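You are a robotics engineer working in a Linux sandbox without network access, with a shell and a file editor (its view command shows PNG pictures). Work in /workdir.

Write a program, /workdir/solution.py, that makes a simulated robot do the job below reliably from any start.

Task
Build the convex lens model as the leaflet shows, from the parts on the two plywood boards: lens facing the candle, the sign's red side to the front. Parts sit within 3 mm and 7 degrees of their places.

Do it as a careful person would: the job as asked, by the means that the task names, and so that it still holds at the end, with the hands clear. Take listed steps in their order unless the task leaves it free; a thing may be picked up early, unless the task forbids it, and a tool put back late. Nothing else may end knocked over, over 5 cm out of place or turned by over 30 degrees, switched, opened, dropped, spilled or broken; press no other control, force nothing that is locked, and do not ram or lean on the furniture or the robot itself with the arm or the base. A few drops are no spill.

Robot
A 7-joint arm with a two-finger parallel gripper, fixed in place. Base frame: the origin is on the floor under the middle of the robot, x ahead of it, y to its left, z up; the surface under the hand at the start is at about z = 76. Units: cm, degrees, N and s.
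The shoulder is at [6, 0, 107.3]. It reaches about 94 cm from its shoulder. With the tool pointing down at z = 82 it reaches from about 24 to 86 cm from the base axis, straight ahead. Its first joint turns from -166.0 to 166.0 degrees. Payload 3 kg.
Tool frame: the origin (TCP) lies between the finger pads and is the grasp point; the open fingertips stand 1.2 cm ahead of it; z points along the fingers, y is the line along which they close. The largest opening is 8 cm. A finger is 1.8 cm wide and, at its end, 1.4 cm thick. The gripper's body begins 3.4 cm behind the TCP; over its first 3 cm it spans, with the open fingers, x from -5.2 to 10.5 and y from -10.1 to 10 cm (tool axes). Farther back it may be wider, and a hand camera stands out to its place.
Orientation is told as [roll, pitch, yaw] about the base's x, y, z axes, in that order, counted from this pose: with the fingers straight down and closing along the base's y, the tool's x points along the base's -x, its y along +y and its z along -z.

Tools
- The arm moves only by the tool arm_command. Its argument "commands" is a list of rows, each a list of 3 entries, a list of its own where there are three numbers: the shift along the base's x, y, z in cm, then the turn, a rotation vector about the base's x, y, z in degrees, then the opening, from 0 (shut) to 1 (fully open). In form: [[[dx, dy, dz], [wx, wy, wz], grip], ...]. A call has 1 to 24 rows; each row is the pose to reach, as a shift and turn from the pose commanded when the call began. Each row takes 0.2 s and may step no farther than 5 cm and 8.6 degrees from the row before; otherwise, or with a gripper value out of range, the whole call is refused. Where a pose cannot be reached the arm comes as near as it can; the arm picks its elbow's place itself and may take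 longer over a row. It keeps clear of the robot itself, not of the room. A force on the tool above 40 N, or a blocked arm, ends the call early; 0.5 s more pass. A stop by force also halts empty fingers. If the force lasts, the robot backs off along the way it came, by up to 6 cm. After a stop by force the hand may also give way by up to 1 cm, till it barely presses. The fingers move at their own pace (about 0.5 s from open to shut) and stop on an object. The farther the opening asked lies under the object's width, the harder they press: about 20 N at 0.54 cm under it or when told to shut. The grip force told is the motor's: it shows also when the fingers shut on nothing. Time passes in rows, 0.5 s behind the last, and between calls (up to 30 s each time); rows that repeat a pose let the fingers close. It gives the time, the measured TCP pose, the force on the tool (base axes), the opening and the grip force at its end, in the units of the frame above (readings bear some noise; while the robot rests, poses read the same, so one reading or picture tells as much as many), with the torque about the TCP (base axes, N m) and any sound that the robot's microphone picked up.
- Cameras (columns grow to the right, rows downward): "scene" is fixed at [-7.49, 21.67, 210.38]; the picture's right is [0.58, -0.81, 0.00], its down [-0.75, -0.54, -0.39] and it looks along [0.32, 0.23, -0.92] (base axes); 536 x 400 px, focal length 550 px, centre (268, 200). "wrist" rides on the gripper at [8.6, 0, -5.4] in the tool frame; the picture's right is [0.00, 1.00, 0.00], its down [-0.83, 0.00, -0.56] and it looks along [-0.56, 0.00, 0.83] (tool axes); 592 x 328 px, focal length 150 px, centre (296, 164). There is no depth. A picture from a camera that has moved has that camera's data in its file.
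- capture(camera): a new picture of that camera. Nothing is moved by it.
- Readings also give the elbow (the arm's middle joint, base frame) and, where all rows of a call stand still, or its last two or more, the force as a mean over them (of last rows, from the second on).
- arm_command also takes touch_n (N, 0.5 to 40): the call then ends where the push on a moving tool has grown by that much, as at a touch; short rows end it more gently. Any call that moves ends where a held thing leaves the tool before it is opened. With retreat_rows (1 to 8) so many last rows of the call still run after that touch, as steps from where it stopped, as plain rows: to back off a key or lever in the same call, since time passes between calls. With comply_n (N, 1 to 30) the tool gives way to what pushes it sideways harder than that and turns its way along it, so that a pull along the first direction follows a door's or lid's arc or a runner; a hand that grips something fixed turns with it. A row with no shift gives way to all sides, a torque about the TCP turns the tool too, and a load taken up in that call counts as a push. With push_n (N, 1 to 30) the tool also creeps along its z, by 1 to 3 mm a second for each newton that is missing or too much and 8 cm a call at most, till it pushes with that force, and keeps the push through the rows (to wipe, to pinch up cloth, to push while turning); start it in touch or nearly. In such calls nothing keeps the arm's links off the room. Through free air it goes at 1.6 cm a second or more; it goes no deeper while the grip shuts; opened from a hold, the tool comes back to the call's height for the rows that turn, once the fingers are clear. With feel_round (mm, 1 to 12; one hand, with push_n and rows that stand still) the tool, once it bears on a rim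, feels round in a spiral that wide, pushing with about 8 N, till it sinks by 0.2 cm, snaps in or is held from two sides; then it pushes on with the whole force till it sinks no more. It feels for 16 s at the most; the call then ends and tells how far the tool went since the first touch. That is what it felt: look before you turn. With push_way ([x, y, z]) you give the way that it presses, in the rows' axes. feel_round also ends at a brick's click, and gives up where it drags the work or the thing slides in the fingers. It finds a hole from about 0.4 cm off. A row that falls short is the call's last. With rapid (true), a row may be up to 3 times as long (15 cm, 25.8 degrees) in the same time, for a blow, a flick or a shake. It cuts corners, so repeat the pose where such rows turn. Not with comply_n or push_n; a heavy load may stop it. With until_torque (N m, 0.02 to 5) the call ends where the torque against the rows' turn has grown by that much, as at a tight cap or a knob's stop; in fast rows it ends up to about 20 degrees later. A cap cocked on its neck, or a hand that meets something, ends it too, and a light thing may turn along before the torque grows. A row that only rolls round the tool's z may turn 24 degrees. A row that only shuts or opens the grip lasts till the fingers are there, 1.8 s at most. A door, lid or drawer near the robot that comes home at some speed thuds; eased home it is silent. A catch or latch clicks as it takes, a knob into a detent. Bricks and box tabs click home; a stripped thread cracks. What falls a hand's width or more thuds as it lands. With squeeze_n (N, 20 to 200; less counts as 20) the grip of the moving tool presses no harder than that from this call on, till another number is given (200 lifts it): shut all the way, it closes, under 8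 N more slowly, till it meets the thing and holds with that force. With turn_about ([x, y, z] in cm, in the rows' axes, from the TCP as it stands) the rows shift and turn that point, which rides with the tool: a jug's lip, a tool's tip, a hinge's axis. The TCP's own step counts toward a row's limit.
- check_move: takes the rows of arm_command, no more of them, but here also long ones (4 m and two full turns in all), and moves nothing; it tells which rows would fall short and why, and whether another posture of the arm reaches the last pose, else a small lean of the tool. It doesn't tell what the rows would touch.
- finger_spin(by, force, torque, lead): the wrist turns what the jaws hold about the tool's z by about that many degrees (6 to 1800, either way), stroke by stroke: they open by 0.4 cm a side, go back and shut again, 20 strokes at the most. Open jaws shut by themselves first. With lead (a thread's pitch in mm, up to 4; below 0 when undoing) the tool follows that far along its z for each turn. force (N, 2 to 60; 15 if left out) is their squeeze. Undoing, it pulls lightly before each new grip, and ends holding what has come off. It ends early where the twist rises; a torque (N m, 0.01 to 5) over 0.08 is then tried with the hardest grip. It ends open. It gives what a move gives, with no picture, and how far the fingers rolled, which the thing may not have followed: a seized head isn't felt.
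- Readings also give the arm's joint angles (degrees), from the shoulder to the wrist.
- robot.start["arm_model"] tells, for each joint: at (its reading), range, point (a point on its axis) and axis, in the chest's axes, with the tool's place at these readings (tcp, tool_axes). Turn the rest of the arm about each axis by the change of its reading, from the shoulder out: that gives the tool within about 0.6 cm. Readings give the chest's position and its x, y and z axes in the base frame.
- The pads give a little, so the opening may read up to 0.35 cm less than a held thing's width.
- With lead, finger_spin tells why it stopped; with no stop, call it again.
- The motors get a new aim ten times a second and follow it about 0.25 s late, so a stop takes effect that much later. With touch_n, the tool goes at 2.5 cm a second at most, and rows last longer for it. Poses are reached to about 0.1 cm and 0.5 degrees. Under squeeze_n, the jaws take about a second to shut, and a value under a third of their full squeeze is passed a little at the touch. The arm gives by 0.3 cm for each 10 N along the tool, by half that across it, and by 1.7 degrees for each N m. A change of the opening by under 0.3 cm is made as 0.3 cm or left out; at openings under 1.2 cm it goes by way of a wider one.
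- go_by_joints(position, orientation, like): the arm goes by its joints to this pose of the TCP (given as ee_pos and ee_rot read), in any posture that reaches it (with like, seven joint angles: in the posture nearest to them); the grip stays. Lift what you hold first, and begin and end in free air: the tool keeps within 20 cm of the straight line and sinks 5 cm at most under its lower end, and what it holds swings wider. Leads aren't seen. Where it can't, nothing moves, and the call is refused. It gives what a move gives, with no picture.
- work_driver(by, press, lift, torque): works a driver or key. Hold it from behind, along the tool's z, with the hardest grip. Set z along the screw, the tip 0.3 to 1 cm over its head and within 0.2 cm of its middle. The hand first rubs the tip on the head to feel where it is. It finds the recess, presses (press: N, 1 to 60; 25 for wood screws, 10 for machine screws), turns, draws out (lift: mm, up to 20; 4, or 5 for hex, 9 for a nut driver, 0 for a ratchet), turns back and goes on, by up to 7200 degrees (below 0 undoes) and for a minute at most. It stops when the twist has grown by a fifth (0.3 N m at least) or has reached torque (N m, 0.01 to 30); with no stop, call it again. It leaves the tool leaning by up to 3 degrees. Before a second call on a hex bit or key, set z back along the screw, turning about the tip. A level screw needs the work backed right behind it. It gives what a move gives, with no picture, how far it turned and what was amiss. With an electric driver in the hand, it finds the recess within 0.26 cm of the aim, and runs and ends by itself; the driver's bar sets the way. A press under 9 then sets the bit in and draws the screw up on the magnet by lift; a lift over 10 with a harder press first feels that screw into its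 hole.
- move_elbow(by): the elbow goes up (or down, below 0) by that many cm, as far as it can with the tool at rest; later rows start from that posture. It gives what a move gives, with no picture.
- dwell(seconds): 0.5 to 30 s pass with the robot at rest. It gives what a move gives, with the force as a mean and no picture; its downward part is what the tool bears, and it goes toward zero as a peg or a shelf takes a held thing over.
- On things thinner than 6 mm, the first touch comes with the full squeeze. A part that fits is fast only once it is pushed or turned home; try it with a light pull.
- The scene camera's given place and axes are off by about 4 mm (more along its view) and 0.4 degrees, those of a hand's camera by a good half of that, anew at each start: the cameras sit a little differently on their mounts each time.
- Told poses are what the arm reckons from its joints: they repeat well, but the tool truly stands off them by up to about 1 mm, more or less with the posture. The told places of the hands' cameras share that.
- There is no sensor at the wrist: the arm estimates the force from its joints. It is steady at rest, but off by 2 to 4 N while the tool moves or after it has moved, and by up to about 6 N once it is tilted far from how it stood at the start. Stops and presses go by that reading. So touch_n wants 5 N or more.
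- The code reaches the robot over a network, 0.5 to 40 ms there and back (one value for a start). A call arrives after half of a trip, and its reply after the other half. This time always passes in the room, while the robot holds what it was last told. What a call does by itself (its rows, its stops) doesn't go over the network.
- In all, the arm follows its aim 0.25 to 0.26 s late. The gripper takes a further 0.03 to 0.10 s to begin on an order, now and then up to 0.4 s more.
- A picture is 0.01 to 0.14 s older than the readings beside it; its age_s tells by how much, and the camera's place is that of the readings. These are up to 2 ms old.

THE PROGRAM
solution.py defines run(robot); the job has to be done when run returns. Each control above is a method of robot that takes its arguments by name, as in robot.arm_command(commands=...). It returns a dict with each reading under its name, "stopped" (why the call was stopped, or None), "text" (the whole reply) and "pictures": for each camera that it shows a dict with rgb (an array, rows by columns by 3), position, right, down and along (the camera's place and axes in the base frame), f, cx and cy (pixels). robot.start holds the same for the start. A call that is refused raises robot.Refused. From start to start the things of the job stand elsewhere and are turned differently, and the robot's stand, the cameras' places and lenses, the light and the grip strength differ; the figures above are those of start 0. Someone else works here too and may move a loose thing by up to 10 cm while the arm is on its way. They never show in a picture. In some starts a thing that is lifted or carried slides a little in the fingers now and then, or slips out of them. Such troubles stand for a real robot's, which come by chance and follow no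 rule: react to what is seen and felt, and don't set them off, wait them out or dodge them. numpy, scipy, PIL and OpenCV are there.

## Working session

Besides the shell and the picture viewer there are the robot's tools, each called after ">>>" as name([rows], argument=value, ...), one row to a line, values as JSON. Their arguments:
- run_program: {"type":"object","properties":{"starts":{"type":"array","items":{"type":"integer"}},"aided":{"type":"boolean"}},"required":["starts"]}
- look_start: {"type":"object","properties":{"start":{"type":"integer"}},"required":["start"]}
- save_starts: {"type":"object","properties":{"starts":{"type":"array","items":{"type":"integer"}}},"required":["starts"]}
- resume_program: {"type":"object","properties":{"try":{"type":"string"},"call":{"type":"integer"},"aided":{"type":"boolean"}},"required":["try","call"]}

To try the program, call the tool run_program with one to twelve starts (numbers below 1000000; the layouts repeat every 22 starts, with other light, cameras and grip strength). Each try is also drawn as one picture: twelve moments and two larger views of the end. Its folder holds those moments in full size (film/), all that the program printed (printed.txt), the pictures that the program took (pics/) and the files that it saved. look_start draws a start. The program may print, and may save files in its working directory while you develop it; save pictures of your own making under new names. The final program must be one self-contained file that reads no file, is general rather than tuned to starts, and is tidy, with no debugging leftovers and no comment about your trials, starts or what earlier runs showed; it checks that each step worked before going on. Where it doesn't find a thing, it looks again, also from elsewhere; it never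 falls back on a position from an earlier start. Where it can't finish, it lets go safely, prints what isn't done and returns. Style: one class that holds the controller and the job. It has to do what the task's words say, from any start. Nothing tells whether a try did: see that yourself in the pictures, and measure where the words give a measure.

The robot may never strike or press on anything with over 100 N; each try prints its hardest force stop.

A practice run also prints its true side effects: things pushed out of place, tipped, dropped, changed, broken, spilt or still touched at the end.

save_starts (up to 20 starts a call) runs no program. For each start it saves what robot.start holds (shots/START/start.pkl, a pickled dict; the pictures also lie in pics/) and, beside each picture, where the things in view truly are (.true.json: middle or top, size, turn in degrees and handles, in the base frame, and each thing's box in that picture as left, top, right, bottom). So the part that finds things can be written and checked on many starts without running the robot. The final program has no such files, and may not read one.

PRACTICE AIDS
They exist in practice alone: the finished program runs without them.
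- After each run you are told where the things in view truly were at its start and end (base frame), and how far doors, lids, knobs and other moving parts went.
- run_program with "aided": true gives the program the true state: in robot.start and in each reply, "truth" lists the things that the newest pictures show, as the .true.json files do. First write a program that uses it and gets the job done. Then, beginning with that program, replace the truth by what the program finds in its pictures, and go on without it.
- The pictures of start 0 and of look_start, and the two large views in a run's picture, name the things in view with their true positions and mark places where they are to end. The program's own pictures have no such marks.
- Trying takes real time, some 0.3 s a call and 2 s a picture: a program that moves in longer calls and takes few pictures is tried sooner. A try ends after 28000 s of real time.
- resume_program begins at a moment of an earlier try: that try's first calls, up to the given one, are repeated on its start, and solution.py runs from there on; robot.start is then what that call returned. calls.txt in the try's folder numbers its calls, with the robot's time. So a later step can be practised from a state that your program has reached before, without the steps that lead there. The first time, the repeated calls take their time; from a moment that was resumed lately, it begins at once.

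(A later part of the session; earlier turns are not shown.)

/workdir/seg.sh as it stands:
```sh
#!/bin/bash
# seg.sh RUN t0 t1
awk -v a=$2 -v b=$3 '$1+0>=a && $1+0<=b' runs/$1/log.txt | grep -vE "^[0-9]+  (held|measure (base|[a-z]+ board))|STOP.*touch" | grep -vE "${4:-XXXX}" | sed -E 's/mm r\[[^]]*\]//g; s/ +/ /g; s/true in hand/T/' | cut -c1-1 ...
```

```bash
cd /workdir && ./seg.sh 033_start1015 440 650 "measure" | cut -c1-120; ./seg.sh 033_start1011 165 215 "measure" | cut -c1-120
```

```text
442 locate cap [62] 12 [54.89 14. 77.4 ] h7.7 t96.0 seat0 ['0.94/1.19', '0.40/0.71']
447 locate cap [62, 63] 2.5 [54.75 13.81 77.53] h66.8 t90.0 seat0 ['1.75/2.18', '1.01/2.40']
447 PLAN cap [54.75 13.81 77.53] h-124.9 t90.0 tool tilt 18.0 grip [ 1.3 -0.3 0.2] station [ 8.79 69.33 79.1 ] h-162.8 t
464 picked w 3.0 18.1
467 STOP stopped in row 13: the held thing left the to [-0.8, -1.1, 0.4] None w 0.65
467 TROUBLE the cap didn't come up
474 locate cap [66, 67] 28 [55.2 15.16 77.75] h178.2 t67.7 seat0 ['1.90/2.42', '0.85/2.03']
474 SCOUT cap [55.2 15.16 77.75] h178.2 t67.7 true [([55.1, 15.1, 77.7], -56.0, 64)]
487 locate cap [68] 12 [55.02 14.89 77.84] h-11.4 t55.2 seat0 ['0.65/0.80', '0.65/0.80']
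491 locate cap [68, 69] 2.5 [55.19 15.12 77.77] h-20.8 t66.0 seat0 ['1.36/1.88', '0.61/1.92']
491 PLAN cap [55.19 15.12 77.77] h57.3 t66.0 tool tilt 28.0 grip [ 0.8 -0.2 1. ] station [ 4.89 73.21 79.1 ] h77.2 t30.0
520 picked w 3.07 18.5
524 T [-0.07 -0.12 1.43] noted [-0.04 0. 1.33]
524 TROUBLE no clear way was found
538 T [-0. -0. 1.35] noted [-0.05 -0.01 1.33]
546 LOWER cap from d[-0.2 -0. 4.9] -> d[0.4 0.4 0.1] left 0.01 F [-1.7 0.4 4.1]
547 sag 0.01
555 locate cap [74] 12 [40.23 46.49 79.97] h-10.8 t90.0 seat0 ['1.08/1.13', '0.94/1.21']
560 locate cap [74, 75] 2.5 [40.25 46.49 79.95] h176.2 t90.0 seat0 ['1.78/1.92', '1.27/1.95']
560 PLAN cap [40.25 46.49 79.95] h0.0 t90.0 tool tilt 50.0 grip [ 0.7 -0. 0.8] station [ 4.89 73.21 79.1 ] h60.0 t30.0
576 picked w 3.1 18.8
580 T [-0.41 -0.02 1.6 ] noted [0.01 0. 1.09]
597 T [-0.49 -0.1 1.56] noted [ 0.01 -0.01 1.09]
605 LOWER cap from d[-0. -0. 5.1] -> d[-0.3 1.2 1. ] left 0.10 F [0.1 1.1 4.5]
606 sag 0.1
612 locate cap [80] 12 [ 4.44 72.57 78.4 ] h-6.4 t0.0 seat0 ['0.81/1.11', '0.08/1.21']
617 locate cap [80, 81] 2.5 [ 4.46 72.61 78.44] h-2.8 t0.0 seat0 ['1.63/2.24', '0.34/2.23']
617 PLAN cap [ 4.46 72.61 78.44] h-49.5 t0.0 tool tilt 0.0 grip [-0. 0. 1.4] station None
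630 picked w 3.02 17.9
634 T [-0.07 -0.04 1.26] noted [-0.03 0. 1.37]
648 T [0.07 0.07 1.29] noted [-0.03 0.02 1.38]
168 locate first block [17, 18] 2.5 [-2.47 66.33 79.22] h-0.2 t0.0 seat0 ['2.32/3.24', '1.53/2.25']
168 PLAN first block [-2.47 66.33 79.22] h-0.2 t0.0 tool tilt 0.0 grip [ 0. -0. 1.1] station None
180 picked w 2.39 19.7
184 STOP stopped in row 18: the held thing left the to [-0.1, -0.4, -1.7] None w 1.03
184 TROUBLE the first block didn't come up
193 locate first block [21, 22] 28 [-5.7 60.68 77.19] h-12.2 t90.0 seat0 ['1.76/2.94', '1.70/2.93']
193 SCOUT first block [-5.7 60.68 77.19] h-12.2 t90.0 true [([3.5, 64.2, 79.2], 140.0, 0)]
204 locate first block [23] 12 [-5.74 60.71 77.22] h-73.6 t90.0 seat0 ['1.07/1.31', '0.86/0.96']
210 locate first block [23, 24] 2.5 [-5.73 60.71 77.24] h-121.5 t90.0 seat0 ['2.20/2.80', '1.75/2.44']
210 PLAN first block [-5.73 60.71 77.24] h-121.5 t90.0 tool tilt 0.0 grip [-0.8 0. 0. ] station [30.01 60.55 79.58] h-12
```

```bash
cd /workdir && python3 - <<'E'
import json
fr=[.25,.35,.45,.55,.65,.75,.3,.5,.6,.4]
json.dump({str(1023+i):{"drop":{"cup":f,"cap":fr[(i+4)%10]}} for i,f in enumerate(fr)},open('hooks.json','w'))
E
cat hooks.json | cut -c1-200
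```

```text
{"1023": {"drop": {"cup": 0.25, "cap": 0.65}}, "1024": {"drop": {"cup": 0.35, "cap": 0.75}}, "1025": {"drop": {"cup": 0.45, "cap": 0.3}}, "1026": {"drop": {"cup": 0.55, "cap": 0.5}}, "1027": {"drop": 
```

>>> run_program(starts=[1023,1024,1025,1026,1027,1028,1029,1030,1031,1032], aided=true)

```text
start 1023: the program ran to its end; ended at 710 s after 255 calls; force stops 0; side effects: none; picture: runs/034_start1023/film.png
truly, at the start (base frame, cm): lens model base middle [32.4, 49.2, 77.8], turned -52.0 degrees; slotted block middle [18.8, 68.2, 79.2], turned -25.0 degrees; slotted block middle [2.3, 75.7, 79.2], turned -27.0 degrees; white screen board middle [14.3, 76.3, 82.1], turned -41.0 degrees; red title sign middle [10.8, 72.3, 78.9], turned -41.0 degrees; slit paper cup middle [63.1, 30.6, 80.8], turned -159.0 degrees; round glass lens middle [48.2, 24.7, 78.9], turned -144.0 degrees; green bottle cap middle [55.7, 21.2, 78.5], turned 43.0 degrees; yellow candle middle [52.9, 17.0, 80.0], turned 126.0 degrees; lens parts board middle [54.0, 24.0, 76.8], turned -54.0 degrees
truly, at the end (base frame, cm): lens model base middle [32.4, 49.2, 77.8], turned -52.0 degrees; slotted block middle [20.6, 59.0, 79.1], turned -53.0 degrees; slotted block middle [26.0, 63.1, 79.1], turned -53.0 degrees; white screen board middle [23.3, 61.1, 84.8], turned -143.0 degrees; red title sign middle [10.8, 72.3, 78.9], turned -41.0 degrees; slit paper cup middle [50.2, 41.4, 79.0], turned -134.0 degrees; round glass lens middle [48.2, 24.7, 78.9], turned -146.0 degrees; green bottle cap middle [55.7, 21.2, 78.5], turned 43.0 degrees; yellow candle middle [52.9, 17.0, 80.0], turned 126.0 degrees
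truly, parts that move: lighter trigger slides from 0 (shut) to 8 (open) mm: -0 at the start, -0 to -0 on the way, -0 at the end; matchbox tray slides from 0 (shut) to 98 (open) mm: 0 at the start, 0 to 0 on the way, 0 at the end
Not in place: cup, lens, cap, candle, sign

start 1024: the program ran to its end; ended at 787 s after 264 calls; force stops 0; side effects: none; picture: runs/034_start1024/film.png
truly, at the start (base frame, cm): lens model base middle [28.8, 51.6, 77.8], turned -44.0 degrees; slotted block middle [7.5, 65.7, 77.2], turned -37.0 degrees; slotted block middle [-0.3, 66.6, 79.2], turned -53.0 degrees; white screen board middle [4.7, 81.1, 82.1], turned -44.0 degrees; red title sign middle [1.0, 77.3, 78.9], turned -44.0 degrees; slit paper cup middle [50.7, 37.4, 81.4], turned 17.0 degrees; round glass lens middle [42.5, 27.3, 78.9], turned -129.0 degrees; green bottle cap middle [34.9, 24.0, 77.5], turned 137.0 degrees; yellow candle middle [49.0, 21.1, 80.0], turned 141.0 degrees; lens parts board middle [48.4, 28.1, 76.8], turned -39.0 degrees; lens model leaflet middle [62.3, 57.8, 90.8], turned -44.0 degrees
truly, at the end (base frame, cm): lens model base middle [28.8, 51.6, 77.8], turned -44.0 degrees; slotted block middle [20.5, 64.5, 79.1], turned 136.0 degrees; slotted block middle [15.7, 59.6, 79.1], turned 136.0 degrees; white screen board middle [18.0, 62.0, 84.8], turned -134.0 degrees; red title sign middle [1.0, 77.2, 78.9], turned -44.0 degrees; slit paper cup middle [50.9, 45.4, 79.0], turned 131.0 degrees; round glass lens middle [42.5, 27.3, 78.9], turned -129.0 degrees; green bottle cap middle [34.9, 24.0, 77.5], turned 137.0 degrees; yellow candle middle [49.0, 21.1, 80.0], turned 141.0 degrees
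truly, parts that move: lighter trigger slides from 0 (shut) to 8 (open) mm: -0 at the start, -0 to -0 on the way, -0 at the end; matchbox tray slides from 0 (shut) to 98 (open) mm: 0 at the start, 0 to 0 on the way, 0 at the end
Not in place: cup, lens, cap, candle, sign

start 1025: the program ran to its end; ended at 878 s after 404 calls; force stops 0; side effects: none; picture: runs/034_start1025/film.png
truly, at the start (base frame, cm): lens model base middle [32.3, 55.4, 77.8], turned -60.0 degrees; slotted block middle [10.5, 68.2, 79.2], turned -46.0 degrees; slotted block middle [17.5, 77.4, 77.2], turned 129.0 degrees; white screen board middle [9.0, 78.8, 82.1], turned -52.0 degrees; red title sign middle [4.8, 75.6, 78.9], turned -52.0 degrees; slit paper cup middle [60.4, 32.3, 81.4], turned 13.0 degrees; round glass lens middle [46.0, 27.6, 78.9], turned -127.0 degrees; green bottle cap middle [54.0, 25.4, 78.5], turned 145.0 degrees; yellow candle middle [52.8, 21.7, 80.0], turned 143.0 degrees; lens parts board middle [51.8, 28.7, 76.8], turned -37.0 degrees; lens model leaflet middle [63.6, 63.5, 90.8], turned -46.0 degrees
truly, at the end (base frame, cm): lens model base middle [32.3, 55.4, 77.8], turned -60.0 degrees; slotted block middle [27.8, 70.1, 79.1], turned 119.0 degrees; slotted block middle [21.8, 66.8, 79.1], turned -61.0 degrees; white screen board middle [25.0, 68.2, 84.8], turned -151.0 degrees; red title sign middle [31.2, 47.3, 79.8], turned -60.0 degrees; slit paper cup middle [31.9, 55.9, 82.2], turned -150.0 degrees; round glass lens middle [31.9, 56.0, 86.7], turned -151.0 degrees; green bottle cap middle [39.1, 43.3, 78.7], turned 3.0 degrees; yellow candle middle [39.1, 43.3, 81.7], turned 38.0 degrees
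truly, parts that move: lighter trigger slides from 0 (shut) to 8 (open) mm: -0 at the start, -0 to -0 on the way, -0 at the end; matchbox tray slides from 0 (shut) to 98 (open) mm: 0 at the start, 0 to 0 on the way, 0 at the end
The model is built.

start 1026: the program ran to its end; ended at 699 s after 320 calls; force stops 0; side effects: none; picture: runs/034_start1026/film.png
truly, at the start (base frame, cm): lens model base middle [47.4, 57.4, 77.8], turned -34.0 degrees; slotted block middle [28.6, 73.4, 79.2], turned 132.0 degrees; slotted block middle [11.2, 79.5, 79.2], turned -111.0 degrees; white screen board middle [23.7, 81.3, 82.1], turned -39.0 degrees; red title sign middle [20.4, 77.2, 78.9], turned -39.0 degrees; slit paper cup middle [66.7, 37.6, 81.4], turned -62.0 degrees; round glass lens middle [58.3, 29.9, 78.9], turned -139.0 degrees; green bottle cap middle [70.1, 25.6, 78.5], turned -144.0 degrees; yellow candle middle [63.7, 22.7, 80.0], turned 131.0 degrees; lens parts board middle [64.2, 29.7, 76.8], turned -49.0 degrees
truly, at the end (base frame, cm): lens model base middle [47.4, 57.4, 77.8], turned -34.0 degrees; slotted block middle [33.1, 63.0, 79.1], turned 147.0 degrees; slotted block middle [36.9, 68.6, 79.1], turned -33.0 degrees; white screen board middle [35.0, 65.8, 84.8], turned -123.0 degrees; red title sign middle [50.0, 49.6, 79.8], turned -34.0 degrees; slit paper cup middle [47.0, 57.6, 82.2], turned 55.0 degrees; round glass lens middle [47.0, 57.6, 86.7], turned 56.0 degrees; green bottle cap middle [59.0, 49.5, 78.7], turned 59.0 degrees; yellow candle middle [59.1, 49.4, 81.7], turned -72.0 degrees; lens parts board middle [64.2, 29.7, 76.8], turned -49.0 degrees
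truly, parts that move: lighter trigger slides from 0 (shut) to 8 (open) mm: -0 at the start, -0 to -0 on the way, -0 at the end; matchbox tray slides from 0 (shut) to 98 (open) mm: 0 at the start, 0 to 0 on the way, 0 at the end
The model is built.

start 1027: the program ran to its end; ended at 843 s after 373 calls; force stops 0; side effects: none; picture: runs/034_start1027/film.png
truly, at the start (base frame, cm): lens model base middle [40.5, 56.9, 77.8], turned -44.0 degrees; slotted block middle [8.9, 79.5, 79.2], turned -112.0 degrees; slotted block middle [18.4, 68.9, 79.2], turned -168.0 degrees; white screen board middle [20.1, 79.5, 82.1], turned -43.0 degrees; red title sign middle [16.5, 75.6, 78.9], turned -43.0 degrees; slit paper cup middle [61.5, 42.9, 81.4], turned 133.0 degrees; round glass lens middle [55.6, 32.5, 78.9], turned -133.0 degrees; green bottle cap middle [75.0, 34.5, 77.7], turned 81.0 degrees; yellow candle middle [61.8, 25.9, 80.0], turned 137.0 degrees; lens parts board middle [61.5, 32.9, 76.8], turned -43.0 degrees
truly, at the end (base frame, cm): lens model base middle [40.5, 56.9, 77.8], turned -44.0 degrees; slotted block middle [27.4, 65.0, 79.1], turned -45.0 degrees; slotted block middle [32.1, 69.8, 79.1], turned 135.0 degrees; white screen board middle [29.9, 67.5, 84.8], turned -135.0 degrees; red title sign middle [41.7, 48.7, 79.8], turned -44.0 degrees; slit paper cup middle [40.2, 57.3, 82.2], turned 46.0 degrees; round glass lens middle [40.2, 57.3, 86.7], turned 45.0 degrees; green bottle cap middle [50.6, 47.2, 78.7], turned -62.0 degrees; yellow candle middle [50.6, 47.2, 81.7], turned -174.0 degrees
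truly, parts that move: lighter trigger slides from 0 (shut) to 8 (open) mm: -0 at the start, -0 to -0 on the way, -0 at the end
The model is built.

start 1028: the program ran to its end; ended at 775 s after 377 calls; force stops 0; side effects: none; picture: runs/034_start1028/film.png
truly, at the start (base frame, cm): lens model base middle [47.5, 50.7, 77.8], turned -40.0 degrees; slotted block middle [15.0, 75.0, 79.2], turned -156.0 degrees; slotted block middle [24.2, 70.1, 79.2], turned 74.0 degrees; white screen board middle [31.0, 77.7, 82.1], turned -45.0 degrees; red title sign middle [27.3, 74.0, 78.9], turned -45.0 degrees; slit paper cup middle [67.9, 34.4, 81.4], turned 24.0 degrees; round glass lens middle [63.4, 23.4, 78.9], turned -122.0 degrees; green bottle cap middle [72.1, 24.9, 78.5], turned -34.0 degrees; yellow candle middle [70.6, 18.0, 80.0], turned 148.0 degrees; lens parts board middle [69.1, 24.9, 76.8], turned -32.0 degrees
truly, at the end (base frame, cm): lens model base middle [47.5, 50.7, 77.8], turned -40.0 degrees; slotted block middle [38.2, 63.0, 79.1], turned 139.0 degrees; slotted block middle [33.8, 57.8, 79.1], turned 139.0 degrees; white screen board middle [36.1, 60.3, 84.8], turned -130.0 degrees; red title sign middle [49.3, 42.7, 79.8], turned -40.0 degrees; slit paper cup middle [47.1, 51.1, 82.2], turned 50.0 degrees; round glass lens middle [47.2, 51.0, 86.7], turned 59.0 degrees; green bottle cap middle [58.2, 41.7, 78.7], turned -63.0 degrees; yellow candle middle [58.2, 41.6, 81.7], turned 33.0 degrees
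truly, parts that move: lighter trigger slides from 0 (shut) to 8 (open) mm: -0 at the start, -0 to -0 on the way, -0 at the end; matchbox tray slides from 0 (shut) to 98 (open) mm: 0 at the start, 0 to 0 on the way, 0 at the end
The model is built.

start 1029: the program ran to its end; ended at 947 s after 474 calls; force stops 0; side effects: none; picture: runs/034_start1029/film.png
truly, at the start (base frame, cm): lens model base middle [24.2, 48.6, 77.8], turned 149.0 degrees; slotted block middle [-6.7, 67.9, 77.2], turned 106.0 degrees; slotted block middle [1.2, 74.1, 79.2], turned 85.0 degrees; white screen board middle [8.5, 79.0, 82.1], turned -43.0 degrees; red title sign middle [4.9, 75.1, 78.9], turned -43.0 degrees; slit paper cup middle [49.1, 36.3, 81.4], turned -139.0 degrees; round glass lens middle [43.1, 28.7, 78.9], turned -136.0 degrees; green bottle cap middle [59.5, 27.7, 78.5], turned 52.0 degrees; yellow candle middle [48.9, 21.7, 80.0], turned 134.0 degrees
truly, at the end (base frame, cm): lens model base middle [24.2, 48.5, 77.8], turned 149.0 degrees; slotted block middle [35.3, 37.9, 79.1], turned -32.0 degrees; slotted block middle [38.8, 43.7, 79.1], turned 148.0 degrees; white screen board middle [37.0, 40.7, 84.8], turned -122.0 degrees; red title sign middle [21.1, 56.2, 79.8], turned 149.0 degrees; slit paper cup middle [24.6, 48.4, 82.2], turned -120.0 degrees; round glass lens middle [24.7, 48.4, 86.7], turned 59.0 degrees; green bottle cap middle [12.2, 55.8, 78.7], turned 67.0 degrees; yellow candle middle [12.2, 55.9, 81.7], turned -127.0 degrees
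truly, parts that move: lighter trigger slides from 0 (shut) to 8 (open) mm: -0 at the start, -0 to -0 on the way, -0 at the end; matchbox tray slides from 0 (shut) to 98 (open) mm: 0 at the start, 0 to 0 on the way, 0 at the end
The model is built.

start 1030: the program ran to its end; ended at 837 s after 384 calls; force stops 0; side effects: none; picture: runs/034_start1030/film.png
truly, at the start (base frame, cm): lens model base middle [44.3, 60.6, 77.8], turned -59.0 degrees; slotted block middle [7.5, 80.2, 79.2], turned -61.0 degrees; slotted block middle [24.7, 74.2, 79.2], turned -27.0 degrees; white screen board middle [23.8, 83.9, 82.1], turned -44.0 degrees; red title sign middle [20.1, 80.1, 78.9], turned -44.0 degrees; slit paper cup middle [65.5, 40.8, 81.4], turned -180.0 degrees; round glass lens middle [56.7, 33.5, 78.9], turned -140.0 degrees; green bottle cap middle [75.3, 35.6, 77.6], turned 132.0 degrees; yellow candle middle [62.0, 26.2, 80.0], turned 130.0 degrees
truly, at the end (base frame, cm): lens model base middle [44.3, 60.6, 77.8], turned -59.0 degrees; slotted block middle [33.7, 71.8, 79.1], turned -60.0 degrees; slotted block middle [39.5, 75.2, 79.1], turned -60.0 degrees; white screen board middle [36.6, 73.5, 84.8], turned -150.0 degrees; red title sign middle [43.4, 52.4, 79.8], turned -59.0 degrees; slit paper cup middle [44.0, 61.0, 82.2], turned -149.0 degrees; round glass lens middle [43.9, 61.1, 86.7], turned -140.0 degrees; green bottle cap middle [51.4, 48.5, 78.7], turned -159.0 degrees; yellow candle middle [51.4, 48.5, 81.7], turned -138.0 degrees; screen parts board middle [19.7, 79.7, 76.8], turned -44.0 degrees
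truly, parts that move: lighter trigger slides from 0 (shut) to 8 (open) mm: -0 at the start, -0 to -0 on the way, -0 at the end
The model is built.

start 1031: the program ran to its end; ended at 733 s after 345 calls; force stops 0; side effects: none; picture: runs/034_start1031/film.png
truly, at the start (base frame, cm): lens model base middle [30.4, 42.8, 77.8], turned -45.0 degrees; slotted block middle [1.6, 70.4, 79.2], turned 158.0 degrees; slotted block middle [-1.8, 59.7, 77.2], turned 80.0 degrees; white screen board middle [13.9, 69.9, 82.1], turned -45.0 degrees; red title sign middle [10.1, 66.2, 78.9], turned -45.0 degrees; slit paper cup middle [53.9, 30.0, 81.4], turned -62.0 degrees; round glass lens middle [46.9, 21.8, 78.9], turned -140.0 degrees; green bottle cap middle [57.5, 21.3, 78.5], turned -129.0 degrees; yellow candle middle [52.2, 14.5, 80.0], turned 130.0 degrees
truly, at the end (base frame, cm): lens model base middle [30.4, 42.8, 77.8], turned -45.0 degrees; slotted block middle [17.3, 51.0, 79.1], turned 134.0 degrees; slotted block middle [22.1, 55.8, 79.1], turned 134.0 degrees; white screen board middle [19.7, 53.4, 84.8], turned -135.0 degrees; red title sign middle [31.5, 34.7, 79.8], turned -45.0 degrees; slit paper cup middle [30.0, 43.2, 82.2], turned -134.0 degrees; round glass lens middle [30.0, 43.1, 86.7], turned -139.0 degrees; green bottle cap middle [40.3, 32.9, 78.7], turned -27.0 degrees; yellow candle middle [40.3, 32.9, 81.7], turned 12.0 degrees
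truly, parts that move: lighter trigger slides from 0 (shut) to 8 (open) mm: -0 at the start, -0 to -0 on the way, -0 at the end
The model is built.

start 1032: the program ran to its end; ended at 789 s after 366 calls; force stops 0; side effects: none; picture: runs/034_start1032/film.png
truly, at the start (base frame, cm): lens model base middle [58.4, 16.1, 77.8], turned -88.0 degrees; slotted block middle [53.6, 47.2, 79.2], turned -116.0 degrees; slotted block middle [61.1, 58.5, 77.2], turned 177.0 degrees; white screen board middle [63.2, 46.2, 82.1], turned -92.0 degrees; red title sign middle [57.9, 46.4, 78.9], turned -92.0 degrees; slit paper cup middle [63.7, -19.4, 81.4], turned -151.0 degrees; round glass lens middle [52.5, -11.0, 78.9], turned -176.0 degrees; green bottle cap middle [49.2, -16.1, 78.5], turned 48.0 degrees; yellow candle middle [52.6, -20.0, 80.0], turned 94.0 degrees; lens parts board middle [57.2, -14.6, 76.8], turned -86.0 degrees; lens model leaflet middle [84.5, -7.4, 90.8], turned -82.0 degrees
truly, at the end (base frame, cm): lens model base middle [58.4, 16.1, 77.8], turned -88.0 degrees; slotted block middle [54.5, 31.0, 79.1], turned -87.0 degrees; slotted block middle [61.2, 31.2, 79.1], turned -87.0 degrees; white screen board middle [57.9, 31.1, 84.8], turned -178.0 degrees; red title sign middle [53.7, 9.4, 79.8], turned -88.0 degrees; slit paper cup middle [58.4, 16.6, 82.2], turned -178.0 degrees; round glass lens middle [58.3, 16.6, 86.7], turned 2.0 degrees; green bottle cap middle [59.0, 2.1, 78.7], turned -22.0 degrees; yellow candle middle [59.0, 2.2, 81.7], turned 125.0 degrees
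truly, parts that move: lighter trigger slides from 0 (shut) to 8 (open) mm: -0 at the start, -0 to -0 on the way, -0 at the end
The model is built.
```

```bash
cd /workdir && ls && cat hooks.json && python3 verdict.py 034; wc -l src/*.py
```

```text
__pycache__
brief.sh
build.sh
cam.py
cstat.py
dev.py
devtruth.py
devview.py
e1.py
e2.py
e3.py
e4.py
e5.py
ed.py
exp.py
fallback1.py
geo.py
hooks.json
istat.py
istat2.py
main.py
main_before.py
pics
r1.py
replay.py
runs
seg.sh
shots
solution.py
src
src_v1
src_v2
src_v3
src_v4
start0
t1.py
t10.py
t11.py
t12.py
t13.py
t14.py
t15.py
t16.py
t17.py
t18.py
t2.py
t20.py
t21.py
t22.py
t23.py
t24.py
t25.py
t26.py
t3.py
t4.py
t5.py
t6.py
t7.py
t8.py
t9.py
tr.py
up.py
v
verdict.py
wrapper.py
{"1023": {"drop": {"cup": 0.25, "cap": 0.65}}, "1024": {"drop": {"cup": 0.35, "cap": 0.75}}, "1025": {"drop": {"cup": 0.45, "cap": 0.3}}, "1026": {"drop": {"cup": 0.55, "cap": 0.5}}, "1027": {"drop": {"cup": 0.65, "cap": 0.6}}, "1028": {"drop": {"cup": 0.75, "cap": 0.4}}, "1029": {"drop": {"cup": 0.3, "cap": 0.25}}, "1030": {"drop": {"cup": 0.5, "cap": 0.35}}, "1031": {"drop": {"cup": 0.6, "cap": 0.45}}, "1032": {"drop": {"cup": 0.4, "cap": 0.55}}}034_start1023 ('710', '292') L 3 | cup 201.5mm t7 y8, len 306.9mm t0 y0, cap 224.4mm t0 y0, can 243.3mm t0 y0, sig 381.4mm t0 y11 | redo  | ['emulated drop', 'no grip takes the cup to its place', 'no grip takes the cup to its place', 'no grip takes the cup to its place'] NOT DONE 
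034_start1024 ('787', '293') L 4 | cup 236.2mm t7 y-5, len 294.6mm t0 y0, cap 182.7mm t3 y0, can 231.5mm t0 y0, sig 445.5mm t0 y0 | redo  | ['emulated drop', 'no grip takes the cup to its place', 'no grip takes the cup to its place', 'no grip takes the cup to its place'] NOT DONE 
034_start1025 ('878', '162') L 13 | scr 2.6mm t3 y-1, len 2.1mm t0 y0 | redo  | ['emulated drop', 'emulated drop']  
034_start1026 ('699', '128') L 8 |  | redo  | ['emulated drop', 'emulated drop']  
034_start1027 ('843', '167') L 10 |  | redo  | ['emulated drop', "the cup didn't come up", 'emulated drop']  
034_start1028 ('775', '134') L 10 | len 1.2mm t5 y0 | redo le sc sc fi  | ['emulated drop', 'emulated drop']  
034_start1029 ('947', '151') L 24 |  | redo le  | ["the second block doesn't go into i", 'emulated drop', 'emulated drop']  
034_start1030 ('837', '143') L 10 | len 1.6mm t5 y0 | redo cu le  | ['emulated drop', 'emulated drop']  
034_start1031 ('733', '135') L 9 |  | redo  | ['emulated drop', 'emulated drop']  
034_start1032 ('789', '146') L 10 |  | redo  | ['emulated drop', 'emulated drop']  
  123 src/a_math.py
   18 src/b_const.py
  271 src/b_shapes.py
  153 src/b_views.py
   36 src/b_x.py
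  212 src/c_arm.py
   57 src/d_look.py
  216 src/e_find.py
  193 src/f_survey.py
  121 src/g_plan.py
  180 src/h_handle.py
  110 src/i_job.py
 1690 total
```

```bash
cd /workdir; ls runs | tail -15
```

```text
033_start1018
033_start1019
033_start1020
033_start1021
033_start1022
034_start1023
034_start1024
034_start1025
034_start1026
034_start1027
034_start1028
034_start1029
034_start1030
034_start1031
034_start1032
```

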